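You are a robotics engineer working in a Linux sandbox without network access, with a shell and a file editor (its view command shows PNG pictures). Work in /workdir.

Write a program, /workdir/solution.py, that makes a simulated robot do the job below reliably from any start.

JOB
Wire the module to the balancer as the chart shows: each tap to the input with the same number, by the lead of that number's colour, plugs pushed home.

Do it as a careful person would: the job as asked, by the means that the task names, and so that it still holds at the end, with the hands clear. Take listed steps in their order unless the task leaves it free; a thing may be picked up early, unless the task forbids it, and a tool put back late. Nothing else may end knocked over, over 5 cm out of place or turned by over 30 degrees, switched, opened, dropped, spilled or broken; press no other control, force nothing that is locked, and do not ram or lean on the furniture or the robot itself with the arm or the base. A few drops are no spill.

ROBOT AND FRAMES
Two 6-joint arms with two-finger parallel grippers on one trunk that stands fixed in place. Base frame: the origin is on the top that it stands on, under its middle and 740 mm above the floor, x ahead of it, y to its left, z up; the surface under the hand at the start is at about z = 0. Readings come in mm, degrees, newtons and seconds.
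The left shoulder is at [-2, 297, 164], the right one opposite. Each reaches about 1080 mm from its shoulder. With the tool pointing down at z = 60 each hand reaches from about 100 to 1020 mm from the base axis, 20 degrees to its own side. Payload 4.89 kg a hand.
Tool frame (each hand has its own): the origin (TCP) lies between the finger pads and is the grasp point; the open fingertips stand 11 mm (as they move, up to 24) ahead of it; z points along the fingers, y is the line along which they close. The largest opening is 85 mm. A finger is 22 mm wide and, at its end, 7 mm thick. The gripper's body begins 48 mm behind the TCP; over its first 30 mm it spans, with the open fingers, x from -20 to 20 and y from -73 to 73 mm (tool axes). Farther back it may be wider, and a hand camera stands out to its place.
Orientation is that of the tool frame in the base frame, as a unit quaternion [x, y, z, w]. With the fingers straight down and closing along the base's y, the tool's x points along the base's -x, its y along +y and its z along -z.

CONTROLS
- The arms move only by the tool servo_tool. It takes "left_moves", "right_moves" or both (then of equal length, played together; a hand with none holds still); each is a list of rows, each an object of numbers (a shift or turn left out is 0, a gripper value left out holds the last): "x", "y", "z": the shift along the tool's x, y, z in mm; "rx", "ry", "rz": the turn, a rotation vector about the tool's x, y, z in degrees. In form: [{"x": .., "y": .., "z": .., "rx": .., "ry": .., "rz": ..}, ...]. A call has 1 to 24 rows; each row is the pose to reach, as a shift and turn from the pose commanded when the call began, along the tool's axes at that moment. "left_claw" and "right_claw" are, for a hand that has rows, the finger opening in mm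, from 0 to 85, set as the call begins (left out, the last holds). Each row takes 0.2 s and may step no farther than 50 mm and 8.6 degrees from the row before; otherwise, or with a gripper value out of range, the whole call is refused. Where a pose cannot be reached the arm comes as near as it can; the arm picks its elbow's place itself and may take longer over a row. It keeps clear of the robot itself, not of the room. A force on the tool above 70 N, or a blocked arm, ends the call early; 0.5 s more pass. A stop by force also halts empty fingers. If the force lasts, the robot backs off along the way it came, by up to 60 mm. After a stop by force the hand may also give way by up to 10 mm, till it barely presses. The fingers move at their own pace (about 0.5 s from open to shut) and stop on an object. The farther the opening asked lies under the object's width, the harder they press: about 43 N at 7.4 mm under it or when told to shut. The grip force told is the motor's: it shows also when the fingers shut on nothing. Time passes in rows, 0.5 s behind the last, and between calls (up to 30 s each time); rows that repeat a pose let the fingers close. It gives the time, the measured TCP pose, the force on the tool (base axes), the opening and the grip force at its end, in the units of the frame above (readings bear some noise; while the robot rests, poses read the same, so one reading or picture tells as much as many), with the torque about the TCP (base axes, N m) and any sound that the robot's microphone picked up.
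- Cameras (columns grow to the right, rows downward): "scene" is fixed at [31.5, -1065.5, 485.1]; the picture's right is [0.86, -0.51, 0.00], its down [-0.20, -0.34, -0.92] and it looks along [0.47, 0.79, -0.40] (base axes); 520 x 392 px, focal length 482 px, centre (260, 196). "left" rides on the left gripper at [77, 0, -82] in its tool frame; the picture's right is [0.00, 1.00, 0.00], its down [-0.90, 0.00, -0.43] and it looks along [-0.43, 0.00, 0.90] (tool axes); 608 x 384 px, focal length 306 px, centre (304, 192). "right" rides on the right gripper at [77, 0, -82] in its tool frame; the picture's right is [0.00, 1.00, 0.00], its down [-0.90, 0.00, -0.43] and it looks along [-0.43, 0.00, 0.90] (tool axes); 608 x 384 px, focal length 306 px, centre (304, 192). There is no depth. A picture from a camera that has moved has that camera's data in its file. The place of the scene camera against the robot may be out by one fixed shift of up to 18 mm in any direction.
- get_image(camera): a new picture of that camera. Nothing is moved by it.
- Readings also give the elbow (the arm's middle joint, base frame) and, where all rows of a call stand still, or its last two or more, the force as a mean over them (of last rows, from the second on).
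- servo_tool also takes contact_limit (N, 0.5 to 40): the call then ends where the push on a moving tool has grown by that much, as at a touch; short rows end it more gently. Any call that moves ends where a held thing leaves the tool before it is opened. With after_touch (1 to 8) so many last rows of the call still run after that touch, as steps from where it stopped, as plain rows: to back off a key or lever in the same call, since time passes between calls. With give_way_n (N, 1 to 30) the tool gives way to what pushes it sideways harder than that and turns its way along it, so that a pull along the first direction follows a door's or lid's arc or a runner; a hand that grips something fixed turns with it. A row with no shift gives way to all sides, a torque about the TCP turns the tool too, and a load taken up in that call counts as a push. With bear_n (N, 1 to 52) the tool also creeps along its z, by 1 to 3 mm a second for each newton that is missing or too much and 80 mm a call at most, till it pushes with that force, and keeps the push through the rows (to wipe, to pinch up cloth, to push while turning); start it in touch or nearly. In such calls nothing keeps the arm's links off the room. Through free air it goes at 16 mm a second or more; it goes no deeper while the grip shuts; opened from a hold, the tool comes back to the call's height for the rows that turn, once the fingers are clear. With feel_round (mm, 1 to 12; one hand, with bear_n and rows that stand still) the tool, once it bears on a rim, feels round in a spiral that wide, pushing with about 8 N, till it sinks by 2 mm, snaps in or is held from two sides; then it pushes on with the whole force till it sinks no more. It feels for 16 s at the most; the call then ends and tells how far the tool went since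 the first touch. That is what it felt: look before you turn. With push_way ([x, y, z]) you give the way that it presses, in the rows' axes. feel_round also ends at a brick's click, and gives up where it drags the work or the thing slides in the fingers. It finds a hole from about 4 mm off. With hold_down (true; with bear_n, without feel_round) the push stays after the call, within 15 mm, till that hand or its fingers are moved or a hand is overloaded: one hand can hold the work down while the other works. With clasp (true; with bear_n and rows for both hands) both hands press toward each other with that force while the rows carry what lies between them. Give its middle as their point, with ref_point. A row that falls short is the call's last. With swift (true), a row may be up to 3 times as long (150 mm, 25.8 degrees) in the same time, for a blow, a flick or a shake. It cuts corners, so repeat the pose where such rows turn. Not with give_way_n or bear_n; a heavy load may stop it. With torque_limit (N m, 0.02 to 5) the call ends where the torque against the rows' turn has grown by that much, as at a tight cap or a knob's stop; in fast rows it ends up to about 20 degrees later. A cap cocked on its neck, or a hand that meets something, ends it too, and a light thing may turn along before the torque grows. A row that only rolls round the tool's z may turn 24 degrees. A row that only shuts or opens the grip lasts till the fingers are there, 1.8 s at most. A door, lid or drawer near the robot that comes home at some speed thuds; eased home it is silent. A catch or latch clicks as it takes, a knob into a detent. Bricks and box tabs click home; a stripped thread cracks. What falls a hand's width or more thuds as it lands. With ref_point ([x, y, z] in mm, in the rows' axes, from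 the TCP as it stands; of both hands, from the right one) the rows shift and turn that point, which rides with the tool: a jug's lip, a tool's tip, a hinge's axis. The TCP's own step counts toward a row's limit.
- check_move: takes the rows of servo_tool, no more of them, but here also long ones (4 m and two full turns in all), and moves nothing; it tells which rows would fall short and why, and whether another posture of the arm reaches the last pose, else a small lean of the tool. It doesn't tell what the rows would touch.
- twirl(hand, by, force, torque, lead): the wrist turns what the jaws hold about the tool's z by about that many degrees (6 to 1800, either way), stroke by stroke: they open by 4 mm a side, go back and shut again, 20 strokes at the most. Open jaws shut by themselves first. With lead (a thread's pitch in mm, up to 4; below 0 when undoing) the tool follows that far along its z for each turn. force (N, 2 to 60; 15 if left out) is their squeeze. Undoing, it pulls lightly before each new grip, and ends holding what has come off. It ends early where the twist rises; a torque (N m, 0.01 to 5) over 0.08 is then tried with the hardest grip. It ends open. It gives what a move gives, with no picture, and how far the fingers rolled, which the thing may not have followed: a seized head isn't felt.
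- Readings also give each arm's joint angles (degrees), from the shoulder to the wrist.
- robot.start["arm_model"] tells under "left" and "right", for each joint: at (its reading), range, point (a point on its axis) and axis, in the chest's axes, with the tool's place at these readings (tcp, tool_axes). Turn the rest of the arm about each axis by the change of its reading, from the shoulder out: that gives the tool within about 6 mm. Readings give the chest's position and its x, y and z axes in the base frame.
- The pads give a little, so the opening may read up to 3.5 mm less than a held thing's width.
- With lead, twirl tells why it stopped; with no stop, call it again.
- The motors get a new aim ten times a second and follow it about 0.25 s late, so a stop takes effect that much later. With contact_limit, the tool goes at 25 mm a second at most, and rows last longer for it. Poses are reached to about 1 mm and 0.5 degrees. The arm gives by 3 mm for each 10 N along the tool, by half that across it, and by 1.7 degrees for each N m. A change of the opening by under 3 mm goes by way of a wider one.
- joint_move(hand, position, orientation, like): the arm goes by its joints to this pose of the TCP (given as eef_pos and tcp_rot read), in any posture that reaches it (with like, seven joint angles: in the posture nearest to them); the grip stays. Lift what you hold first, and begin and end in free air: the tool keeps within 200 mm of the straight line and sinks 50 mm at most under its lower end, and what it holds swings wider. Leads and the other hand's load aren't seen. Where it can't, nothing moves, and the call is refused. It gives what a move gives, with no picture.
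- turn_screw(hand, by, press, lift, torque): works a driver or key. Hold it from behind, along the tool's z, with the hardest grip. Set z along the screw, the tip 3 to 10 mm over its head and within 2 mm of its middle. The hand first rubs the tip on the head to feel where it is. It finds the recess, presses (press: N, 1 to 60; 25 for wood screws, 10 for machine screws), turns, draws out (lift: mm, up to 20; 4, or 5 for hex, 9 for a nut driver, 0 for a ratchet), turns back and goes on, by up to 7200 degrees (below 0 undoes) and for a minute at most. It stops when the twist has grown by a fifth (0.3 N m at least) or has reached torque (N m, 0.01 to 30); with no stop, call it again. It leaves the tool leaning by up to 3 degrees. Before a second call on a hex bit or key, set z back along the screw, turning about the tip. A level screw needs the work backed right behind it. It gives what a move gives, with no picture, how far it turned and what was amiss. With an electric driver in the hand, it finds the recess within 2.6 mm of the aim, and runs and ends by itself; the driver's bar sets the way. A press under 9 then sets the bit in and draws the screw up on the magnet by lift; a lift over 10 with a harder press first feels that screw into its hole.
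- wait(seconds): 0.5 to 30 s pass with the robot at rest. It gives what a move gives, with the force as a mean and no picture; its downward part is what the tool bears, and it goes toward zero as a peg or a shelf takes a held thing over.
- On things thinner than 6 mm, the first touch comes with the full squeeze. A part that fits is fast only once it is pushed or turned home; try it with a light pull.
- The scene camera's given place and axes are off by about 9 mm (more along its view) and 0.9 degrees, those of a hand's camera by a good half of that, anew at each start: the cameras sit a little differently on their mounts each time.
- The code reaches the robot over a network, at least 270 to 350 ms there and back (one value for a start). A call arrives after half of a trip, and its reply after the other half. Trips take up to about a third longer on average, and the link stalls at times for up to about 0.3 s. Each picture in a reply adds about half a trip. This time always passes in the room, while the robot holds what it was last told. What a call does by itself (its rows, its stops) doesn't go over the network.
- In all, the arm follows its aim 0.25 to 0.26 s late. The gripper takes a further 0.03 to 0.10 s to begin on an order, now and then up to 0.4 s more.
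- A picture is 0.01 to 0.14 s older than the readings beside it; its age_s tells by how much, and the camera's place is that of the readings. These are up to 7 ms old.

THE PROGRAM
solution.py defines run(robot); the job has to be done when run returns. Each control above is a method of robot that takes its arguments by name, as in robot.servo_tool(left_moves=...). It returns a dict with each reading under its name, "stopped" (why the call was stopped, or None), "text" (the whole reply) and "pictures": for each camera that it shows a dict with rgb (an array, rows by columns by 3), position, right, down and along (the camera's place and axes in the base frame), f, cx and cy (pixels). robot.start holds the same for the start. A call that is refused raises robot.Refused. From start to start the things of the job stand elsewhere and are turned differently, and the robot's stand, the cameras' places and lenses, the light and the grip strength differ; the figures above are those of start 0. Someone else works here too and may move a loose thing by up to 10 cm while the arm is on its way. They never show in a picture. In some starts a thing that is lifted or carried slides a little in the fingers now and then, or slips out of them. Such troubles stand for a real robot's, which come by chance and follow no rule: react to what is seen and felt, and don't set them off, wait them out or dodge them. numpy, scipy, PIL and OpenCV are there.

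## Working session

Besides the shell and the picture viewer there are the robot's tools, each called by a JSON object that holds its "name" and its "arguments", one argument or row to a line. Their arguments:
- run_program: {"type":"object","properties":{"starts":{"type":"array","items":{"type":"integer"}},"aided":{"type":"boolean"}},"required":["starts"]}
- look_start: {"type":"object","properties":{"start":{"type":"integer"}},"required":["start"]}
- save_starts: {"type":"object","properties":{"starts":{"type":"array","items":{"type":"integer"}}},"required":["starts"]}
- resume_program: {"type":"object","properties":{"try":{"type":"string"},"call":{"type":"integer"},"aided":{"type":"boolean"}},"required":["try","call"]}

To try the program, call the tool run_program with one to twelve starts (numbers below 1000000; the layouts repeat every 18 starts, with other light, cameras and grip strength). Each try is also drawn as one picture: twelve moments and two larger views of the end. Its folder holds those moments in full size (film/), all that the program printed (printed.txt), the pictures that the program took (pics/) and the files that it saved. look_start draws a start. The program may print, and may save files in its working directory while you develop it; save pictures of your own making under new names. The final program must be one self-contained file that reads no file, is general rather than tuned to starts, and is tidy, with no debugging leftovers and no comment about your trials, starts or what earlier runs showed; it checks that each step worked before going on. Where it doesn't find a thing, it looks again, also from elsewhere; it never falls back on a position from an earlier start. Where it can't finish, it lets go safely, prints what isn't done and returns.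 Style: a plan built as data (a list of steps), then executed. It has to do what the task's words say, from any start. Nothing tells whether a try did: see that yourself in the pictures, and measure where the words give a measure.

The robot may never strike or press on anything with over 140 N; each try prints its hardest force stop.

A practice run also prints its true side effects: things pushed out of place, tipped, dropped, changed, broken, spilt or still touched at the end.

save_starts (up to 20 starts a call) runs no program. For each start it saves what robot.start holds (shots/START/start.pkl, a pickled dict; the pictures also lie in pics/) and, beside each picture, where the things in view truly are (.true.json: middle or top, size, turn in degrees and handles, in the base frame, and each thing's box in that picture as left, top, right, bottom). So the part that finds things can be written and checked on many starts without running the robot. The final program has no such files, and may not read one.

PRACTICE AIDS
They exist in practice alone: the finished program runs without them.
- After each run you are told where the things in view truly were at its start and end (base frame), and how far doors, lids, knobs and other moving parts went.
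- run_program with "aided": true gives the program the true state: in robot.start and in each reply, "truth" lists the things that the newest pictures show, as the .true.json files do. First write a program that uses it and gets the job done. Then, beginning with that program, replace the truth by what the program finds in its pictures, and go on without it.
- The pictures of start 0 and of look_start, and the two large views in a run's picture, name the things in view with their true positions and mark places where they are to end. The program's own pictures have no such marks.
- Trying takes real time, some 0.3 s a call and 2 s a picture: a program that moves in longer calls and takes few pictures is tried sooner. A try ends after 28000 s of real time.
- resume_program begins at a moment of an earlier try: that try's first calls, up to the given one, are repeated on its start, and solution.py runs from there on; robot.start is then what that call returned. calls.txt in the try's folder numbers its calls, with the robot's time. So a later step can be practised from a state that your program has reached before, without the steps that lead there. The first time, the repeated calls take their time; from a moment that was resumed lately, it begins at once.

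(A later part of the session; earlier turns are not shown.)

```bash
cd /workdir; cat src/p5_bench.py src/p6_plug.py
```

```text
# ---------------------------------------------------------------- the bench

CHART_WIDTH, CHART_LEAN, STRIPE_PITCH = 423.0, 30.0, 49.0


def on_floor(place):
    return pose([place[0], place[1], 0], turn(UP, np.degrees(place[2])))


def nearest_hand(point):
    """The hand that is best placed to work at this point."""
    return min(HANDS, key=lambda hand: abs(distance(point[:2], SHOULDER[:2] * [1, -SIDE[hand]]) - 470))


class Bench:
    """What stands on the bench, and the pictures that tell of it."""

    def __init__(self, rig):
        self.rig = rig
        self.rows, self.tables, self.chart = {}, {}, None
        rig.solids = [Box(pose([450, 0, 60]), [500, 1400, 130]), Box(pose([800, 0, 120]), [300, 1000, 260])]
        rig.loose = rig.solids

    def look(self, hand, T=None):
        if T is not None:
            self.rig.travel(hand, T)
        view = self.rig.picture(hand)
        if self.tables:
            interpret(view, self.things(), self.tables[hand])
        return view

    def try_looks(self, hand, poses):
        """Pictures from those of the poses that the hand can get to."""
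        views = []
        for T in poses:
            try:
                views.append(self.look(hand, T))
            except Trouble:
                continue
        return views

    def sockets(self, name):
        return socket_places(self.rows[name], SOCKET_TOP[name])

    def strips(self):
        base = on_floor(self.rows["balancer"])
        return [Box(base @ pose([x, y, 12]), [42, 168, 24]) for x in (-15, 205) for y in (-280, 280)]

    def holes(self):
        return np.vstack([carry(strip.T, [[0, y, 12] for y in (-63, -21, 21, 63)]) for strip in self.strips()])

    def things(self):
        """Boxes for all that stands on the bench."""
        module, base = on_floor(self.rows["module"]), on_floor(self.rows["balancer"])
        things = [Box(module @ pose([14, 0, 50]), [102, 256, 100], ("black", "yellow", "blue", "white")),
                  Box(base @ pose([-5, 0, 27.5]), [80, 278, 55], ("white",))]
        things += self.strips() + [Box(base @ pose([2, y, 2]), [22, 22, 5], ("white", "black")) for y in (-153, 153)]
        things += [Box(base @ pose([590, 0, 30]), [90, 2000, 60], COLOURS),
                   Box(base @ pose([200, 800, 0]), [2000, 80, 2], COLOURS)]
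        if self.chart is not None:
            things += [Box(self.board() @ pose([0, 150, -20]), [CHART_WIDTH + 6, 306, 44], COLOURS),
                       Box(self.chart @ pose([110, 0, 5]), [190, CHART_WIDTH + 10, 10], COLOURS)]
        return things

    def board(self):
        """The chart's face: x to the reader's right, y up the board, from the middle of its lower edge."""
        return self.chart @ pose(axes=turn([0, 1, 0], CHART_LEAN) @ frame([-1, 0, 0], np.array([0.0, -1.0, 0.0])))

    def furnish(self):
        module, base = on_floor(self.rows["module"]), on_floor(self.rows["balancer"])
        self.rig.solids = self.things() + [Box(base @ pose([200, 885, 500]), [3000, 200, 1400])]
        self.rig.loose = [Box(base, [3000, 3000, 100]), Box(base @ pose([95, 0, 0]), [290, 760, 140]),
                          Box(base @ pose([50, 0, 0]), [200, 300, 240]), Box(module @ pose([-20, 0, 0]), [190, 290, 310])]
        if self.chart is None:
            self.rig.solids.append(Box(base @ pose([430, 0, 130]), [280, 600, 260]))

    def side_looks(self, side):
        x, y = self.rows["balancer"][:2]
        return [looking(np.array([x + dx, y + side * 290, 390]), lean) for dx, lean in ((70, 0), (260, 8))]

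    def find_boxes(self):
        """Find both rows of sockets and calibrate the cameras on them.  Gives the pictures of each side."""
        rig, views = self.rig, []
        rig.travel("left", PARKING["left"][0])
        for eye in ([420, -20, 590], [380, -160, 520], [380, 120, 520]):
            views += self.try_looks("right", [looking(np.array(eye, float))])
            self.rows = {name: find_row(views, name) for name in SOCKET_TOP}
            if all(row is not None for row in self.rows.values()):
                break
        else:
            raise Trouble("the module and the balancer were not found")
        self.furnish()
        middle = np.append((self.rows["module"][:2] + self.rows["balancer"][:2]) / 2, 0)
        for hand in HANDS[::-1]:
            side = SIDE[hand]
            poses = [looking(middle + [0, side * 110, 290], 18, -side * 90), looking(middle + [50, 0, 390]),
                     looking(middle + [0, -side * 70, 290], 22, side * 90), looking(middle + [-90, 0, 270], 25)]
            rig.park(OTHER[hand], poses)
            views += self.try_looks(hand, poses + self.side_looks(side))
        mounts, self.rows, misfit = calibrate(views, self.rows)
        if misfit > 0.8:
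            raise Trouble("the cameras could not be calibrated")
        rig.adopt(mounts)
        for hand in HANDS:
            rig.mat[hand] = np.median([view.mat for view in views if view.hand == hand], axis=0)
            self.tables[hand] = paint_table(rig.mat[hand])
        self.furnish()
        return views

    def row_seen(self, view, box):
        """The row of sockets as the rings in this picture place it, or None if they are not near where they were."""
        row, places = self.rows[box], rings_on_level(view, SOCKET_TOP[box])[1]
        apart = np.linalg.norm(places[:, None] - self.sockets(box), axis=2)
        near = apart.min(axis=1) < 7
        if not near.any():
            return None
        return least_squares(lambda new: np.append((socket_places(new, SOCKET_TOP[box])[apart.argmin(axis=1)[near]] - places[near]),
                                                   20 * (new[2] - row[2])), row, loss="soft_l1", f_scale=0.4).x

    def free_place(self, views, colour, here, anchor, hand):
        """A bare spot on the mat, not far from here, that this hand reaches and better still both."""
        x, y = self.rows["balancer"][:2]
        grid = np.mgrid[x - 140:x + 340:4, y - 640:y + 640:4, 3:4].reshape(3, 120, 320).transpose(1, 2, 0)
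        others = [k for name, k in PAINT_INDEX.items() if name != colour]
        seen = np.array([view.sees(grid) for view in views])
        covered = [view.sample(cv2.blur(view.shares[..., others].sum(axis=2, dtype=np.uint8), (3, 3)), view.project(grid)) > 150
                   for view in views]
        bare = seen.any(axis=0) & ~(seen & covered).any(axis=0)
        solid = np.min([thing.gap(grid) for thing in self.rig.solids], axis=0)
        merit = np.minimum(4 * ndimage.distance_transform_edt(bare), 50) + np.minimum(solid, 60)
        merit -= 0.1 * np.linalg.norm(grid - here, axis=2) + np.maximum(170 - np.abs(grid[..., 1] - y), 0)
        if anchor is not None:
            merit -= np.maximum(np.linalg.norm(grid - anchor, axis=2) - LEASH + 70, 0)
        for h in HANDS:
            reach = np.linalg.norm(grid[..., :2] - SHOULDER[:2] * [1, -SIDE[h]], axis=2)
            merit -= (200 if h == hand else 15) * ((reach < 260) | (reach > 790))
        return grid.reshape(-1, 3)[merit.argmax()]

    def chart_place(self, view):
        """The pose of the middle of the chart's lower edge, from the corners of its white margin, or None."""
        image = (view.rgb + 1.0) * MAT_PAINT / view.mat
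        plain = (np.abs(image[..., 0] / image[..., 2] - 1.02) < 0.14) & (image.sum(axis=2) > 2.4)
        plain = cv2.morphologyEx(plain.astype(np.uint8), cv2.MORPH_OPEN, np.ones((13, 13), np.uint8))
        places = view.on_level(np.argwhere(plain)[:, ::-1].astype(float), 0)
        ahead = places[:, :2] - self.rows["balancer"][:2]
        places = places[(ahead[:, 0] > 255) & (np.abs(ahead[:, 1]) < 420) & view.sees(places, -3)]
        if len(places) == 0:
            return None
        left, right = (places[np.argmin(places[:, 0] + k * places[:, 1])] for k in (-0.5, 0.5))
        if abs(distance(left, right) - CHART_WIDTH) > 14:
            return None
        return on_floor([*(left + right)[:2] / 2, np.arctan2(right[0] - left[0], left[1] - right[1])])

    def read_chart(self):
        """Find the chart and give the colours of its stripes, number 1 first."""
        x, y = self.rows["balancer"][:2]
        hand = "left" if y > 0 else "right"
        for shift, lean in (([200, 0, 480], 34), ([230, 60, 430], 34), ([230, -60, 430], 34), ([140, 0, 520], 38)):
            for view in self.try_looks(hand, [looking(np.add([x, y, 0.0], shift), lean)]):
                self.chart = self.chart_place(view)
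                if self.chart is None:
                    continue
                stripes = [[[(k - 3.5) * STRIPE_PITCH, up, 0] for up in range(122, 196, 4)] for k in range(8)]
                rgb = view.sample(view.rgb, view.project(carry(self.board(), np.array(stripes))))
                likely = paint_likelihoods(self.tables[hand], rgb)[..., :8] + 1e-9
                shares = (likely / likely.sum(axis=2, keepdims=True)).mean(axis=1)
                numbers, colours = linear_sum_assignment(-shares)
                if np.sort(shares[numbers, colours])[1] > 0.35:
                    self.furnish()
                    return [COLOURS[k] for k in colours]
        raise Trouble("the chart could not be read")

    def spots(self, views, colour, least=1):
        """Places where the pictures show a lump of this colour as thick as a plug, the surest first."""
        maps, lines = [], []
        for view in views:
            scale = view.f / max(view.eye[2] - 20, 100) * -view.T[2, 2]
            blurred = cv2.GaussianBlur(evidence(view, colour), (0, 0), 3.6 * scale)
            peaks = (blurred > 0.1) & (blurred == ndimage.maximum_filter(blurred, int(14 * scale) | 1))
            pixels = np.argwhere(peaks)[np.argsort(-blurred[peaks])[:12], ::-1].astype(float)
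            maps.append(blurred)
            lines += [view.on_level(pixels[:, None], np.arange(7.0, 125, 4)[:, None])]
        points = np.concatenate(lines)
        seen = np.array([view.sees(points, 8) for view in views])
        values = np.array([view.sample(blurred, view.project(points)) for view, blurred in zip(views, maps)])
        gaps = np.min([points[..., 2]] + [thing.gap(points) for thing in self.rig.solids], axis=0)
        scores = (values * seen).sum(axis=0) / (seen.sum(axis=0) + 0.4) - 0.001 * points[..., 2]
        scores[(gaps < 3) | (gaps > 36) | (seen.sum(axis=0) < min(len(views) - 1, least))] = -1
        scores[np.hypot(points[..., 0] - SHOULDER[0], np.abs(points[..., 1]) + SHOULDER[1]) < 84] = -1
        found = []
        for k in np.argsort(-scores.max(axis=1)):
            point, score = points[k, scores[k].argmax()], scores[k].max()
            if score > 0.12 and all(distance(point, other) > 26 for other, _ in found):
                found.append((point, score))
        return found

    def near_look(self, hand, point, wish, reach=185.0):
        """A picture of the point from near by; wish rates the directions of sight."""
        rig = self.rig
        leans = [np.eye(3)] + [turn(axis, by) for axis in ([1, 0, 0], [0, 1, 0]) for by in (-42, -22, 22, 42)]
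        sights = [CAMERA_IN_TOOL[:3, :3] @ unit([x, y, 1]) for x in (-0.55, 0, 0.55) for y in (-0.35, 0.02)]
        axes = np.array([turn(UP, yaw) @ lean @ DOWN for yaw in range(0, 360, 45) for lean in leans])
        ways = np.concatenate([axes @ sight for sight in sights])
        poses = np.tile(np.eye(4), (len(ways), 1, 1))
        poses[:, :3, :3] = np.tile(axes, (len(sights), 1, 1))
        poses[:, :3, 3] = point - reach * ways - poses[:, :3, :3] @ CAMERA_IN_TOOL[:3, 3]
        merit = wish(ways) - 0.08 * np.abs(solve_arm(hand, poses)[0] - solve_arm(hand, rig.aim[hand])[0]).max(axis=1)
        for offset in ([0, 0, 0], [12, 0, 0], [-12, 0, 0], [0, 12, 0], [0, -12, 0]):
            merit -= 9 * np.any([thing.hit(point + offset, -ways)[0] < reach for thing in self.things()], axis=0)
        other = rig.standing(OTHER[hand]) if OTHER[hand] in rig.holding else None
        headroom = rig.headroom(hand, poses, 85)
        usable = (rig.gap(hand, poses, 85, 20, other) > 0) & (headroom > -25) & (ways[:, 2] < -0.2)
        for k in [k for k in np.argsort(-merit - 1.5 * np.minimum(headroom, 0)) if usable[k]][:4]:
            try:
                rig.travel(hand, poses[k], 85)
                return self.look(hand)
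            except Trouble:
                continue
        raise Trouble(f"the {hand} hand cannot get a look")

    def close_look(self, point, earlier):
        """A picture of the point from a side that the earlier pictures lack."""
        def wish(ways):
            slant = np.degrees(np.arccos(-ways[:, 2]))
            apart = [np.degrees(np.arccos(np.clip(ways @ unit(point - view.eye), -1, 1))) for view in earlier]
            return np.minimum(np.min(apart, axis=0), 52) - np.maximum(slant - 40, 0) if earlier else -np.abs(slant - 22)

        hand = earlier[-1].hand if earlier else nearest_hand(point)
        for hand, reach in itertools.product((hand, OTHER[hand]), (185.0, 240.0)):
            try:
                return self.near_look(hand, point, wish, reach)
            except Trouble:
                continue
        raise Trouble("no hand can get a close look")


# ---------------------------------------------------------------- plugs

# A plug's frame: the origin is in the middle of its body, z runs along the pin and x along the lead's boot.
BODY = np.array([7.5, 6.5, 16.0])
PIN_LENGTH, PIN_TIP, BOOT_AT = 18.0, 34.0, 8.0
PIN_POINTS = np.array([[0, 0, z] for z in np.linspace(18, 32.5, 6)])
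BOOT_POINTS = np.array([[x, 0, BOOT_AT] for x in np.linspace(9, 21.5, 6)])
OUTLINE = np.vstack([Box(np.eye(4), 2 * BODY - 1.4).corners(), [[17, 0, BOOT_AT], [0, 0, PIN_TIP]]])
LOOK_ALIKE_TURNS = [pose(axes=turn([1, 0, 0], flip) @ turn(UP, roll)) for flip in (0, 180) for roll in (0, 90, 180, 270)]


def body_samples():
    """Points on the three faces and nine edges that an eye on the plug's positive side sees, with axis and extent."""
    cells = [(np.arange(count) + 0.5) / count * 2 - 1 for count in (4, 4, 8)]
    faces, edges = [], []
    for axis in range(3):
        grid = list(itertools.product(*(cells[k] if k != axis else [1] for k in range(3))))
        area = 4 * BODY.prod() / BODY[axis] / len(grid)
        faces += [(*np.multiply(point, BODY - 0.3), axis, area) for point in grid]
        for signs in ((1, 1), (1, -1), (-1, 1)):
            length = 1.7 * BODY[axis] / len(cells[axis]) * (0.5 if signs == (1, 1) else 1)
            edges += [(*np.insert(np.array(signs, float), axis, 0.85 * t) * (BODY - 0.45), axis, length) for t in cells[axis]]
    return np.array(faces), np.array(edges)


FACE_SAMPLES, EDGE_SAMPLES = body_samples()


class Patch:
    """The part of a view round a point, made ready for scoring poses of a plug of one colour."""

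    SIZE, SCALE, DIRECTIONS = 240, 2.0, 12

    def __init__(self, view, colour, point):
        self.view = view
        self.zoom = self.SCALE * view.depth(point) / view.f
        self.origin = self.SIZE / 2 - self.zoom * view.project(point)
        warp = np.column_stack([np.eye(2) * self.zoom, self.origin])

        def cut(image, outside=0.0, flags=cv2.INTER_LINEAR):
            return cv2.warpAffine(image.astype(np.float32), warp, (self.SIZE,) * 2, flags=flags, borderValue=outside)

        self.known_depth = cut(np.minimum(view.known_depth, 1e4), flags=cv2.INTER_NEAREST)
        red, green, blue = np.log(cut(view.rgb * (MAT_PAINT / view.mat), tuple(MAT_PAINT)) + 0.04).transpose(2, 0, 1)
        gold = np.clip(((red + green) / 2 - blue - 0.05) / 0.5, 0, 1) * np.exp(-np.maximum(np.abs(red - green - 0.15) - 0.15, 0) * 6)
        regions = [cut(evidence(view, colour)), gold]
        self.regions = {blur: [cv2.GaussianBlur(region, (0, 0), blur * self.SCALE * k) for region, k in zip(regions, (1, 0.55))]
                        for blur in (2.4, 1.1)}
        light = cv2.GaussianBlur(cut(np.log(view.rgb + 20.0), (4.5,) * 3), (0, 0), 0.6 * self.SCALE)
        across, down = (cv2.Sobel(light, -1, *order) * (self.SCALE / 8) for order in ((1, 0), (0, 1)))
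        angles = np.arange(self.DIRECTIONS) * np.pi / self.DIRECTIONS
        slopes = np.array([np.linalg.norm(np.cos(a) * down - np.sin(a) * across, axis=2) for a in angles], np.float32)
        slopes = np.maximum(slopes - np.roll(slopes, self.DIRECTIONS // 2, axis=0), 0)
        self.edges = (slopes / (slopes + 0.07)).reshape(-1, self.SIZE)

    def score(self, poses, blur, pin=1.0):
        """How well each pose fits, and what a perfect fit would get; both in square mm of the plug's outline."""
        view = self.view
        eye = np.einsum("nji,nj->ni", poses[:, :3, :3], view.eye - poses[:, :3, 3])
        toward, signs = unit(eye), np.where(eye < 0, -1.0, 1.0)[:, None]
        facing, across = np.abs(toward), np.sqrt(np.maximum(1 - toward ** 2, 0))
        stalks = np.vstack([PIN_POINTS, BOOT_POINTS])
        local = np.concatenate([FACE_SAMPLES[:, :3] * signs, stalks + 0 * signs, EDGE_SAMPLES[:, :3] * signs], axis=1)
        axes = poses[:, :3, :3].transpose(0, 2, 1) @ view.T[:3, :3]
        middle = ((poses[:, :3, 3] - view.eye) @ view.T[:3, :3])[:, None]
        camera = (local @ axes + middle).astype(np.float32)
        pixels = camera[..., :2] / camera[..., 2:] * np.float32(view.f * self.zoom)
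        pixels += (view.middle * self.zoom + self.origin).astype(np.float32)
        seen = camera[..., 2] < cv2.remap(self.known_depth, pixels, None, cv2.INTER_NEAREST) + 3

        steps, spread = -stalks / (toward[:, None] + 1e-9), BODY / (facing[:, None] + 1e-9)
        enter, leave = (steps - spread).max(axis=2), (steps + spread).min(axis=2)
        free = enter > leave
        free[:, :6] |= leave[:, :6] < 0
        face_axis, edge_axis = FACE_SAMPLES[:, 3].astype(int), EDGE_SAMPLES[:, 3].astype(int)
        weights = np.concatenate([FACE_SAMPLES[:, 4] * facing[:, face_axis],
                                  free * np.repeat(across[:, [2, 0]] * [30 * pin, 20], 6, axis=1),
                                  2.6 * EDGE_SAMPLES[:, 4] * across[:, edge_axis]], axis=1) * seen

        slant = axes[..., :2] - middle[..., :2] * axes[..., 2:] / middle[..., 2:]
        direction = np.round(np.arctan2(slant[..., 1], slant[..., 0]) * self.DIRECTIONS / np.pi) % self.DIRECTIONS
        n = len(FACE_SAMPLES)
        pixels[:, n + 12:, 1] += direction[:, edge_axis] * self.SIZE
        own, gold = self.regions[blur]
        values = np.concatenate([cv2.remap(image, np.ascontiguousarray(part), None, cv2.INTER_LINEAR) for image, part in
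                                 zip((own, gold, own, self.edges), np.split(pixels, [n, n + 6, n + 12], axis=1))], axis=1)
        along = unit(slant[:, 2]).astype(np.float32)[:, None] * self.SCALE
        aside = along[..., ::-1] * np.float32([1, -1])
        flanks = [cv2.remap(gold, pixels[:, n:n + 6] + k * aside, None, cv2.INTER_LINEAR) for k in (-3.3, -1, 1, 3.3)]
        cap = cv2.remap(gold, pixels[:, n + 5:n + 6] + along * np.float32([[0], [2.8]]), None, cv2.INTER_LINEAR)
        values[:, n:n + 6] = 0.4 * (values[:, n:n + 6] + flanks[1] + flanks[2]) - 0.5 * (flanks[0] + flanks[3]) - 0.2
        values[:, n + 5] += 1.5 * (cap[:, 0] - cap[:, 1]) - 0.7
        values[:, n + 12:] -= 0.15
        return (values * weights).sum(axis=1), 0.75 * weights.sum(axis=1)


def jiggled(poses, spread, random):
    """Each pose shifted and turned at random along its own axes; the spread is in mm and degrees."""
    steps = random.normal(size=(len(poses), 6)) * spread * random.uniform(0.2, 1.3, (len(poses), 1))
    change = np.tile(np.eye(4), (len(poses), 1, 1))
    change[:, :3, :3], change[:, :3, 3] = Rotation.from_rotvec(steps[:, 3:], degrees=True).as_matrix(), steps[:, :3]
    return poses @ change


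def climb(score, poses, spreads, tries, random):
    """Improve each pose by random steps.  Gives the poses and their scores, best first."""
    best = score(poses)
    for spread in spreads:
        children = jiggled(np.repeat(poses, tries, axis=0), spread, random).reshape(len(poses), tries, 4, 4)
        scores = score(children.reshape(-1, 4, 4)).reshape(len(poses), tries)
        better = scores.max(axis=1) > best
        poses = np.where(better[:, None, None], children[np.arange(len(poses)), scores.argmax(axis=1)], poses)
        best = np.maximum(best, scores.max(axis=1))
    order = np.argsort(-best)
    return poses[order], best[order]


def shrinking(first, last, count, shape=(1, 1, 1, 4, 4, 7)):
    return np.outer(np.geomspace(first, last, count), shape)


Fit = namedtuple("Fit", "T quality lead")


def fit_plug(views, colour, point, things, holes):
    """The pose of the plug near the point, how well it fits (1 is perfect), and its lead over any other pose."""
    random = np.random.default_rng(1)
    patches = [Patch(view, colour, point) for view in views]
    things = [thing for thing in things if thing.gap(point) < 45]
    holes = holes[np.linalg.norm(holes - point, axis=1) < 50]

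    def score(poses, blur=1.1):
        outline = OUTLINE @ poses[:, :3, :3].transpose(0, 2, 1) + poses[:, None, :3, 3]
        gaps = np.min([outline[..., 2]] + [thing.gap(outline) for thing in things], axis=0)
        for hole in holes:
            gaps[np.linalg.norm(outline[:, -1, :2] - hole[:2], axis=1) < 3, -1] = 0
        sunk = np.maximum(-gaps - 0.8, 0).sum(axis=1)
        return sum(patch.score(poses, blur)[0] for patch in patches) - 6 * len(patches) * sunk

    def rough(poses):
        return score(poses, 2.4)

    poses = np.tile(np.eye(4), (2500, 1, 1))
    poses[:, :3, :3] = Rotation.from_quat(random.normal(size=(2500, 4))).as_matrix()
    poses[:, :3, 3] = point + random.normal(size=(2500, 3)) * 4.5
    upright = [pose(hole + UP * BODY[2], turn(UP, yaw) @ DOWN) for hole in holes for yaw in range(0, 360, 45)]
    poses = np.concatenate([poses[np.argsort(-rough(poses))[:24]], np.reshape(upright, (-1, 4, 4))])
    poses, _ = climb(rough, poses, shrinking(4, 1.5, 6), 10, random)
    poses = np.array([T @ change for T in poses[:3] for change in LOOK_ALIKE_TURNS] + list(poses[3:8]))
    poses, _ = climb(score, poses, shrinking(2.2, 0.7, 7), 12, random)
    poses = np.array([poses[0] @ change for change in LOOK_ALIKE_TURNS] + list(poses[1:4]))
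    poses, scores = climb(score, poses, shrinking(1.2, 0.3, 9), 20, random)
    (T, *_), (best, *_) = climb(score, poses[:2], shrinking(0.6, 0.15, 8), 60, random)
    ideal = sum(patch.score(T[None], 1.1)[1][0] for patch in patches) + 150
    rival = max([s for other, s in zip(poses, scores) if angle_between(other, T) > 45], default=0)
    return Fit(T, best / ideal, (best - rival) / ideal)


PINCHED = {"pin": np.array([[0, 0, 19], [0, 0, 33]]), "top": np.array([[-7, 0, -14], [7, 0, -14], [0, 0, 8]])}


def fit_held(views, colour, tool, grip, kind):
    """The pose of a held plug in the tool's frame, starting from the grip as last known, and how well it fits."""
    random = np.random.default_rng(1)
    patches = [Patch(view, colour, carry(tool @ grip, [0, 0, 9])) for view in views]
    pinched, pin = carry(grip, PINCHED[kind]).mean(axis=0), 8.0 if kind == "top" else 1.0

    def score(grips, blur=1.1):
        points = PINCHED[kind] @ grips[:, :3, :3].transpose(0, 2, 1) + grips[:, None, :3, 3]
        strain = 12 * (points[..., 1] ** 2).sum(axis=1) + 3 * np.linalg.norm(points.mean(axis=1) - pinched, axis=1)
        turned = np.degrees(np.arccos(np.clip(((grips[:, :3, :3] * grip[:3, :3]).sum(axis=(1, 2)) - 1) / 2, -1, 1)))
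        return sum(patch.score(tool @ grips, blur, pin)[0] for patch in patches) - pin * (strain + 0.5 * turned)

    rolls = range(-165, 181, 15) if kind == "pin" else [0]
    grips = np.array([pose(pinched + [x, 0, z], turn([0, 1, 0], pitch)) @ pose(-pinched) @ grip @ pose(axes=turn(UP, roll))
                      for pitch in range(-48, 49, 8) for roll in rolls for x, z in ((0, 0), (-4, 0), (4, 0), (0, 4), (0, 9))])
    shape = (1, 1, 1, 3, 3, 6) if kind == "pin" else (1, 0.4, 1, 1, 4, 1)
    grips = np.concatenate([grip[None], grips[np.argsort(-score(grips, 2.4))[:9]]])
    grips, _ = climb(score, grips, shrinking(2, 0.5, 8, shape), 20, random)
    (best, *_), _ = climb(score, grips[:2], shrinking(0.6, 0.12, 9, shape), 60, random)
    found, ideal = np.sum([patch.score((tool @ best)[None], 1.1, pin) for patch in patches], axis=0)[:, 0]
    return best, found / (ideal + 100)
```

```bash
cd /workdir; cat src/p7_grasp.py src/p8_hands.py
```

```text
# ---------------------------------------------------------------- grasps

TIP = fingertip(0)
WIDTHS = {"top": (11.3, 14.0), "pin": (2.6, 5.2), "body": (10.5, 19.0), "lead": (1.2, 7.5)}
Grasp = namedtuple("Grasp", "merit kind hand T opening")


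def clutter(views, T, colour):
    """Points on leads and other plugs round this plug, and which of them have its colour."""
    shape, corner = (61, 61, 35), np.array([T[0, 3] - 60, T[1, 3] - 60, max(T[2, 3] - 34, 2)])
    cells = np.indices(shape).reshape(3, -1).T
    parts = [Box(T, 2 * BODY + 2), Box(T @ pose([0, 0, 25]), [6, 6, 21])]
    alive, votes = np.ones((len(cells), 8), bool), np.zeros((len(cells), 8), np.int8)
    for view in views:
        points = corner + 2 * cells
        shares = view.shares[..., :8].copy()
        shares[..., PAINT_INDEX["yellow"]] += view.shares[..., PAINT_INDEX["gold"]]
        shares = cv2.morphologyEx(shares, cv2.MORPH_OPEN, np.ones((3, 3), np.uint8))
        pixels = view.project(points)
        body, pin = (part.hit(view.eye, points - view.eye)[0] for part in parts)
        seen = view.sees(points, 0) & (np.minimum(body, pin) > 1)
        alive &= ~seen[:, None] | (view.sample(shares, pixels) > 100)
        telling = np.tile(seen[:, None], 8)
        telling[:, PAINT_INDEX["white"]] &= np.isinf(view.sample(view.known_depth, pixels))
        telling[:, PAINT_INDEX["yellow"]] &= np.isinf(pin)
        telling[:, PAINT_INDEX[colour]] &= np.isinf(body)
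        cells, alive, votes = (a[alive.any(axis=1)] for a in (cells, alive, votes + telling))
    points = corner + 2.0 * cells
    alive &= (votes >= 2) & (np.min([part.gap(points) for part in parts], axis=0) > 2)[:, None]
    for flags in alive.T:
        grid = np.zeros(shape, bool)
        grid[tuple(cells[flags].T)] = True
        lumps = ndimage.label(grid, np.ones((3, 3, 3)))[0][tuple(cells[flags].T)]
        flags[flags] = np.bincount(lumps)[lumps] >= 16
    return points[alive.any(axis=1)], alive[alive.any(axis=1), PAINT_INDEX[colour]]


def reaching(point, z, x, depth):
    """The tool pose whose fingertips reach this far past the point."""
    return pose(point + (depth - TIP) * unit(z), frame(z, x))


def top_grips(pitches=(0,), depths=(24,)):
    """Grips from behind on the narrow sides of the body, as tool poses in the plug's frame."""
    return [reaching(np.array([0, 0, depth - 11 * abs(np.sin(np.radians(pitch))) - BODY[2]]), turn([0, 1, 0], pitch) @ UP,
                     np.array([side, 0.0, 0.0]), 0) for side in (-1, 1) for pitch in pitches for depth in depths]


def off_the_mat(tool, opening):
    """The tool pose, drawn back as far as it takes for the fingertips to clear the mat, and how far that is."""
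    lowest = carry(tool, finger_points(opening))[:, 2].min()
    by = max(0.9 - lowest, 0) / max(-tool[2, 2], 0.1)
    return backed(tool, by), by


def grasp_options(T, lead):
    """Ways to take a plug, as (kind, tool pose, opening, cost); lead holds points on its lead."""
    pin, options = T[:3, 2], []
    for grip in top_grips((0, -16, 16, -32, 32), (24, 18, 14)):
        cost = 2.5 * (grip[0, 0] > 0) + 5 * abs(grip[0, 2]) + 0.2 * abs(grip[2, 3] + 16)
        options += [("top", T @ grip, opening, cost + 0.2 * (23 - opening)) for opening in (23, 19)]
    if abs(pin[2]) < 0.8:
        square, upright = frame(pin, -UP)[:, 0], np.degrees(np.arcsin(pin[2]))
        for roll, pitch in itertools.product((0, -12, 12, -25, 25, -40, 40), (0, upright, -14, 14, -28, 28)):
            z = turn(pin, roll) @ turn(np.cross(pin, square), pitch) @ square
            for along, depth, opening in itertools.product((29, 31, 33), (3.5, 7), (17, 11)):
                tool, _ = off_the_mat(reaching(carry(T, [0, 0, along]), z, -pin, depth), opening)
                held = carry(inverse(tool) @ T, PIN_POINTS)
                hold = np.sort(np.minimum(TIP - held[:, 2], 5) * (np.abs(held[:, 0]) < 11.5))[-4:]
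                if hold.min() > 1.6:
                    options.append(("pin", tool, opening, 6 + 0.04 * abs(pitch) + 0.5 * (along - 29) - 0.8 * hold.mean()
                                    + 0.25 * (17 - opening)))
    for axis, along, side in itertools.product((0, 1), (0, -9), (-1, 1)):
        if abs(T[2, axis]) < 0.6 and (axis, along) != (0, 0):
            z = frame(T[:3, axis], -UP)[:, 0]
            tool, by = off_the_mat(reaching(carry(T, [0, 0, along]), z, side * np.cross(T[:3, axis], z), 5), 25)
            options += [("body", backed(tool, more), 25, 11 + 0.3 * (by + more)) for more in (0, 3) if by + more < 6]
    boot = carry(T, [17, 0, BOOT_AT])
    for point in lead[::max(len(lead) // 60, 1)]:
        near = lead[np.linalg.norm(lead - point, axis=1) < 9]
        if len(near) >= 10:
            point = near.mean(axis=0)
            _, extent, (way, *_) = np.linalg.svd(near - point, full_matrices=False)
            if extent[1] < 0.55 * extent[0] and abs(way[2]) < 0.8:
                for side, depth in itertools.product((-1, 1), (7, 3)):
                    tool, by = off_the_mat(reaching(point, -UP, side * way, depth), 13)
                    options.append(("lead", tool, 13, 12 + 0.06 * distance(point, boot) - 0.3 * (depth - by)))
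    return options


@functools.cache
def finger_points(opening):
    """Points on the outside of both fingers (tool frame)."""
    cells = np.array(list(itertools.product((-1, 0, 1), (-1, 1), (-0.3, 0.3, 0.7, 1))))
    points = np.vstack([middle + cells * size / 2 for middle, size in list(finger_blocks(opening))[:2]])
    return np.vstack([points, points * [1, -1, 1]])


def rank_grasps(rig, T, points, own, hands=HANDS):
    """The grasps of this plug that the hands can make, the best first; points lie on what is in the way."""
    things = [solid for solid in rig.solids if solid.gap(T[:3, 3]) < 140]
    plug = carry(T, np.vstack([np.mgrid[-1:1.1:0.5, -1:1.1:0.5, -1:1.1:0.25].reshape(3, -1).T * BODY, BOOT_POINTS[:4]]))
    options, rated = grasp_options(T, points[own]), []
    apart = ~own | (Box(T @ pose([12, 0, BOOT_AT]), [16, 4, 4]).gap(points) > 5)
    points, own = points[apart], own[apart]
    for kind, tool, opening, cost in options:
        slant = np.degrees(np.arccos(np.clip(-tool[2, 2], -1, 1)))
        fingers = carry(tool, finger_points(opening))
        room = min([thing.gap(fingers).min() for thing in things] + [9])
        if slant > 52 or fingers[:, 2].min() < 0.6 or room < 0.8:
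            continue
        back = inverse(tool)
        if kind in ("pin", "lead"):
            body = carry(back, plug)
            if min(hand_gap(body, 4).min(), hand_gap(body, opening).min()) < 1.2:
                continue
        local = carry(back, points)
        local, same = (a[(np.abs(local[:, 0]) < 19) & (local[:, 2] < TIP + 4)] for a in (local, own))
        if kind == "lead":
            local = local[~same | (np.abs(local[:, 1]) > 5)]
        gaps = np.sort(np.append(hand_gap(local, opening), [9] * 5))
        caught = (np.abs(local[:, 0]) < 11.5) & (np.abs(local[:, 1]) < opening / 2) & (local[:, 2] < TIP - 0.5)
        merit = np.clip(gaps[4], 0, 3) + 1.2 * min(room, 3) - cost - 0.07 * slant
        merit -= 7 * min(np.sum(gaps < 0) / 25, 1.5) + 13 * min(caught.sum() / 16, 1)
        rated.append((merit, kind, tool, opening))
    rated = sorted(rated, key=lambda option: -option[0])
    grasps = []
    for hand, kind in itertools.product(hands, WIDTHS):
        best = [option for option in rated if option[1] == kind][:80]
        if best:
            tools = np.array([option[2] for option in best])
            clear = np.all([rig.gap(hand, tools @ pose([0, 0, -by]), 20, -1) > 0 for by in (0, 25, 60)], axis=0)
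            far = 0.004 * distance(T[:3, 3], SHOULDER * [1, -SIDE[hand], 0])
            grasps += [Grasp(merit - far, kind, hand, tool, opening)
                       for (merit, _, tool, opening), ok in zip(best, clear) if ok]
    return sorted(grasps, key=lambda grasp: -grasp.merit)


# ---------------------------------------------------------------- handling

CARRY_LIMIT, PUSH_LIMIT, HOVER, RELEASE = 9.0, 22.0, 48.0, 20.5
SLOW = (STEP_MM, STEP_DEGREES)
Socket = namedtuple("Socket", "box number")


class Handler:
    """Takes, passes, carries and seats one plug at a time."""

    def __init__(self, rig, bench):
        self.rig, self.bench = rig, bench
        self.hand = self.kind = self.colour = self.grip = self.anchor = None

    def plug(self):
        return self.rig.at[self.hand] @ self.grip

    def seated(self, socket, yaw=0.0, row=None):
        """The pose of a plug that is home in this socket; at yaw 0 its boot points to the other box."""
        row = self.bench.rows[socket.box] if row is None else row
        yaw += np.degrees(row[2]) + 180 * (socket.box == "balancer")
        return pose(socket_places(row, SOCKET_TOP[socket.box])[socket.number] + UP * BODY[2], turn(UP, yaw) @ DOWN)

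    def seating(self, hand, grip, socket):
        """The yaw at which this hand can seat a plug that it holds like this, and the cost; None if there is none."""
        for yaw, cost in ((0, 0), (-12, 1), (12, 1), (180, 6), (168, 7), (192, 7)):
            tool = self.seated(socket, yaw) @ inverse(grip)
            if self.rig.gap(hand, [tool, shifted(tool, UP * (HOVER + PIN_LENGTH))], RELEASE, 1).min() > 0:
                return yaw, cost
        return None

    def shut(self, hand, kind):
        low, high = WIDTHS[kind]
        return low < self.rig.claw(hand, 0) < high

    def check_hold(self):
        if not WIDTHS[self.kind][0] - 0.5 < self.rig.opening[self.hand] < WIDTHS[self.kind][1] + 1:
            raise Trouble(f"the plug slipped in the {self.hand} hand")

    def approach(self, hand, goal, slack):
        """Move in along the fingers, gently.  False if something was in the way."""
        rig = self.rig
        if rig.settle(hand, backed(goal, 16), 0.8, 7):
            for _ in range(2):
                short = (goal[:3, 3] - rig.at[hand][:3, 3]) @ goal[:3, 2]
                if short < 0.6 or not rig.line(hand, backed(rig.aim[hand], -short), 3.5, contact_limit=6):
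                    break
        return distance(rig.at[hand][:3, 3], goal[:3, 3]) < slack

    def withdraw(self, hand, opening, by=55):
        self.rig.claw(hand, opening)
        self.rig.line(hand, backed(self.rig.aim[hand], by), 25)

    def take(self, grasp, T, colour, anchor):
        """Pick the plug up; anchor is where the other end of its lead is held fast, if it is."""
        rig, hand = self.rig, grasp.hand
        rig.travel(hand, backed(grasp.T, 48), grasp.opening)
        if not self.approach(hand, grasp.T, 3.5 if grasp.kind == "pin" else 6):
            self.withdraw(hand, grasp.opening)
            raise Trouble("the fingers met something on the way in")
        tool = rig.at[hand]
        if not self.shut(hand, grasp.kind):
            width = rig.opening[hand]
            self.withdraw(hand, grasp.opening)
            raise Trouble(f"the fingers shut to {width} mm")
        self.hand, self.kind, self.colour, self.anchor = hand, grasp.kind, colour, anchor
        self.grip = self.centred(inverse(tool) @ T, grasp.kind)
        rig.holding.add(hand)
        out = -T[:3, 2] if T[2, 2] < -0.9 else UP
        if not rig.line(hand, shifted(rig.aim[hand], 32 * out), 8, contact_limit=PUSH_LIMIT):
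            self.check_hold()
            raise Trouble("the plug does not come up")

    @staticmethod
    def centred(grip, kind):
        """The grip once the pads have squared the plug up between them."""
        if kind not in PINCHED:
            return grip
        middle = PINCHED[kind].mean(axis=0)
        x = np.cross([0, np.sign(grip[1, 1]), 0], grip[:3, 2]) if kind == "top" else grip[:3, 0]
        axes = frame(grip[:3, 2] * [1, 0, 1], x)
        return pose(carry(grip, middle) * [1, 0, 1] - axes @ middle, axes)

    def carry_to(self, goal):
        rig, hand = self.rig, self.hand
        arrived = rig.play({hand: rig.find_way(hand, goal, rig.opening[hand], SLOW, 25, self.anchor)}, contact_limit=CARRY_LIMIT)
        self.check_hold()
        if not arrived:
            raise Trouble("the lead is caught")

    def measure(self, views):
        """Find anew how the plug sits in the fingers."""
        self.grip, quality = fit_held(views, self.colour, self.rig.at[self.hand], self.grip, self.kind)
        if quality < 0.2:
            raise Trouble("the plug is not seen in the hand")

    def receiving_grips(self, hand, socket):
        """The grips from behind (tool in the plug's frame) with which this hand can seat the plug, with their costs."""
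        ways = [(grip, self.seating(hand, inverse(grip), socket)) for grip in top_grips()]
        return [(grip, way[1] + 2.0 * (grip[0, 0] > 0)) for grip, way in ways if way is not None]

    def meetings(self, socket):
        """Poses of the plug in the air at which the other hand can take it over, the best first."""
        rig, giver, taker = self.rig, self.hand, OTHER[self.hand]
        target, here = self.seated(socket)[:3, 3], self.plug()[:3, 3]
        x, y = self.bench.rows["balancer"][:2]
        upright = frame(UP, self.grip[2, :3]).T
        axes = np.array([frame(turn(UP, 90 * SIDE[giver] + heading) @ turn([0, 1, 0], slope) @ [1, 0, 0], -UP) @ upright
                         for heading in range(-60, 61, 20) for slope in (35, 45, 55)])
        places = np.array(list(itertools.product(x + np.array([20, 95, 170]), y + np.arange(-300, 301, 60), (140, 185, 230))))
        cost = np.linalg.norm(places - here, axis=1) + np.linalg.norm(places - target, axis=1) + 0.6 * places[:, 2]
        cost += 2 * np.maximum((places[:, 1] - target[1]) * np.sign(target[1] - here[1]), 0)
        usable = np.min([space.gap(places) for space in rig.loose], axis=0) > 55
        if self.anchor is not None:
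            usable &= np.linalg.norm(places - self.anchor, axis=1) < LEASH - 45
        found, grips = [], self.receiving_grips(taker, socket)
        for k in [k for k in np.argsort(cost) if usable[k]]:
            poses = np.array([pose(places[k], turned) for turned in axes])
            tools = poses @ inverse(self.grip)
            giving, gaps = posture(giver, tools, 17), rig.gap(giver, tools, 17, 15)
            swing = np.abs(giving.joints[:, 5] - rig.standing(giver).joints[0, 5])
            for grip, extra in grips:
                room = np.min([gaps] + [rig.gap(taker, poses @ grip @ pose([0, 0, -by]), 40, 15, giving) for by in (0, 75)], axis=0)
                costs = cost[k] + 40 * extra + 0.2 * swing + 100 * np.abs(poses[:, 2, 2] + 0.707) - 8 * np.minimum(room, 12)
                found += [(costs[n], poses[n], grip) for n in np.argsort(costs) if room[n] > 0][:1]
            if len(found) >= 12:
                break
        return [option[1:] for option in sorted(found, key=lambda option: option[0])]

    def hand_over(self, socket):
        """Pass the plug, held by its pin, to the other hand, which takes it from behind."""
        rig, bench, giver, taker = self.rig, self.bench, self.hand, OTHER[self.hand]
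        for meeting, grip in self.meetings(socket)[:5]:
            try:
                rig.find_way(giver, meeting @ inverse(self.grip), 4, SLOW, 25, self.anchor)
                break
            except Trouble:
                continue
        else:
            raise Trouble("there is no place to hand the plug over")
        self.carry_to(meeting @ inverse(self.grip))
        views = [bench.look(giver)]
        for _ in range(3):
            standby = backed(self.plug() @ grip, 70)
            rig.travel(taker, standby, 40)
            views.append(bench.look(taker))
            self.measure(views)
            grips = [(cost + 0.05 * angle_between(self.plug() @ way, standby), way) for way, cost in self.receiving_grips(taker, socket)
                     if rig.gap(taker, [backed(self.plug() @ way, by) for by in (0, 35, 70)], 40, 5, rig.standing(giver)).min() > -3]
            if not grips:
                raise Trouble("the other hand cannot reach the plug")
            grip = min(grips, key=lambda option: option[0])[1]
            if angle_between(self.plug() @ grip, standby) < 20:
                break
        T = self.plug()
        rig.line(taker, backed(T @ grip, 40), 20)
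        reached, tool = self.approach(taker, T @ grip, 5), rig.at[taker]
        if not (reached and self.shut(taker, "top")):
            self.withdraw(taker, 40, 70)
            raise Trouble("the other hand did not get hold of the plug")
        self.hand, self.kind, self.grip = taker, "top", self.centred(inverse(tool) @ T, "top")
        rig.holding ^= {giver, taker}
        self.withdraw(giver, 22, 70)
        self.check_hold()

    def inspect(self, socket):
        """Measure the grip, with the hand's own camera and from the side, and give the row of sockets as seen."""
        bench, T = self.bench, self.plug()
        views = [bench.look(self.hand)]
        with contextlib.suppress(Trouble):
            views.append(bench.near_look(OTHER[self.hand], carry(T, [0, 0, 25]),
                                         lambda ways: 80 * np.minimum(np.abs(ways @ T[:3, 1]), 0.78), 200.0))
        rows = [bench.row_seen(view, socket.box) for view in views]
        row = next((row for row in rows if row is not None), bench.rows[socket.box])
        for view, own in zip(views, rows):
            if own is not None:
                view.move(self.seated(socket, 0, row)[:3, 3] - self.seated(socket, 0, own)[:3, 3])
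        self.measure(views)
        if socket.box == "module":
            bench.rows["module"] = row
            bench.furnish()
        return row

    def insert(self, socket):
        """Carry the plug, held from behind, to its socket and push it home.  Gives the yaw at which it sits."""
        rig, hand = self.rig, self.hand
        for _ in range(3):
            way = self.seating(hand, self.grip, socket)
            if way is None:
                raise Trouble(f"the {hand} hand cannot reach the socket")
            self.carry_to(shifted(self.seated(socket, way[0]), UP * (HOVER + PIN_LENGTH)) @ inverse(self.grip))
            home = self.seated(socket, way[0], self.inspect(socket))
            snaps = rig.times_heard("snap")
            if self.push_in(home):
                self.let_go(RELEASE)
                if rig.times_heard("snap") > snaps or self.press(socket):
                    return way[0]
                raise Trouble("the plug did not stay in its socket")
            rig.line(hand, shifted(rig.aim[hand], UP * (home[2, 3] + HOVER + PIN_LENGTH - self.plug()[2, 3])), 10)
            self.check_hold()
        raise Trouble("the plug does not go in")

    def push_in(self, home):
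        """Lower the pin into the socket and push.  True if it is in, at least far enough to stand by itself."""
        rig, hand = self.rig, self.hand

        def short():
            return self.plug()[2, 3] - home[2, 3]

        if not rig.settle(hand, shifted(home, UP * (PIN_LENGTH + 3.5)) @ inverse(self.grip), 0.55, CARRY_LIMIT):
            return False
        rig.line(hand, shifted(rig.aim[hand], UP * -11), 2, contact_limit=6)
        if short() > PIN_LENGTH - 4:
            rig.line(hand, shifted(rig.aim[hand], UP * 2))
            rig.play({hand: [rig.aim[hand]] * 2}, bear_n=16, feel_round=4, push_way=list(-rig.aim[hand][2, :3]))
        if 1 < short() < PIN_LENGTH - 4:
            rig.line(hand, shifted(rig.aim[hand], UP * -(short() + 9)), 3, contact_limit=PUSH_LIMIT)
        self.check_hold()
        return short() < 9

    def press(self, socket):
        """Push on the back of the plug in this socket with shut fingers.  True if there is one and it is home."""
        rig, home = self.rig, self.seated(socket)
        for hand, side in itertools.product(sorted(HANDS, key=lambda hand: hand != nearest_hand(home[:3, 3])), (-1, 1)):
            tool = reaching(carry(home, -UP * BODY[2]), -UP, side * home[:3, 0], 0)
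            if rig.gap(hand, [tool, backed(tool, 40)], 0, 1).min() > 0:
                rig.travel(hand, backed(tool, 40), 0)
                rig.settle(hand, backed(tool, 18), 1.2, PUSH_LIMIT)
                rig.line(hand, backed(tool, -10), 3, contact_limit=PUSH_LIMIT)
                height = rig.at[hand][2, 3] - tool[2, 3]
                rig.line(hand, backed(tool, 50), 25)
                return -2.5 < height < 2.5
        raise Trouble("no hand can press the plug")

    def let_go(self, opening):
        hand, self.hand = self.hand, None
        self.rig.holding.discard(hand)
        self.withdraw(hand, opening)

    def put_down(self, place, origin):
        """Lay the held plug on the mat at this place, and let its lead trail toward the origin."""
        rig, hand = self.rig, self.hand
        axes = rig.aim[hand][:3, :3]
        if self.kind == "top":
            axes = turn(np.cross(UP, self.plug()[:3, 0]) @ axes[:, 1] * axes[:, 1], 35) @ axes
        trail = unit((origin - place) * [1, 1, 0]) * (45 if self.kind == "lead" else 0)
        for yaw in (0, -30, 30, -70, 70, -120, 120, 180):
            tool = pose(place + trail / 2, turn(UP, yaw) @ axes)
            points = np.vstack([finger_points(25)] + [carry(self.grip, OUTLINE)] * (self.kind != "lead"))
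            tool = shifted(tool, UP * (3 + 5 * (self.kind == "lead") - carry(tool, points)[:, 2].min()))
            above = shifted(tool, UP * 70 - trail)
            if rig.gap(hand, [tool, above], 25, 0).min() > 0:
                self.carry_to(above)
                rig.line(hand, tool, 5, contact_limit=6)
                return self.let_go(25)
        raise Trouble("there is no way to lay the plug down")

    def give_up(self):
        """Lower whatever is held till it rests on something, and let it go."""
        rig, hand = self.rig, self.hand
        if rig.opening[hand] > 1:
            way = [shifted(rig.aim[hand], UP * -by) for by in range(0, 300, 5)]
            way = list(itertools.takewhile(lambda T: rig.gap(hand, T, 25, 6)[0] > 0, way))
            if way:
                rig.play({hand: way}, contact_limit=5)
        self.let_go(25)
```

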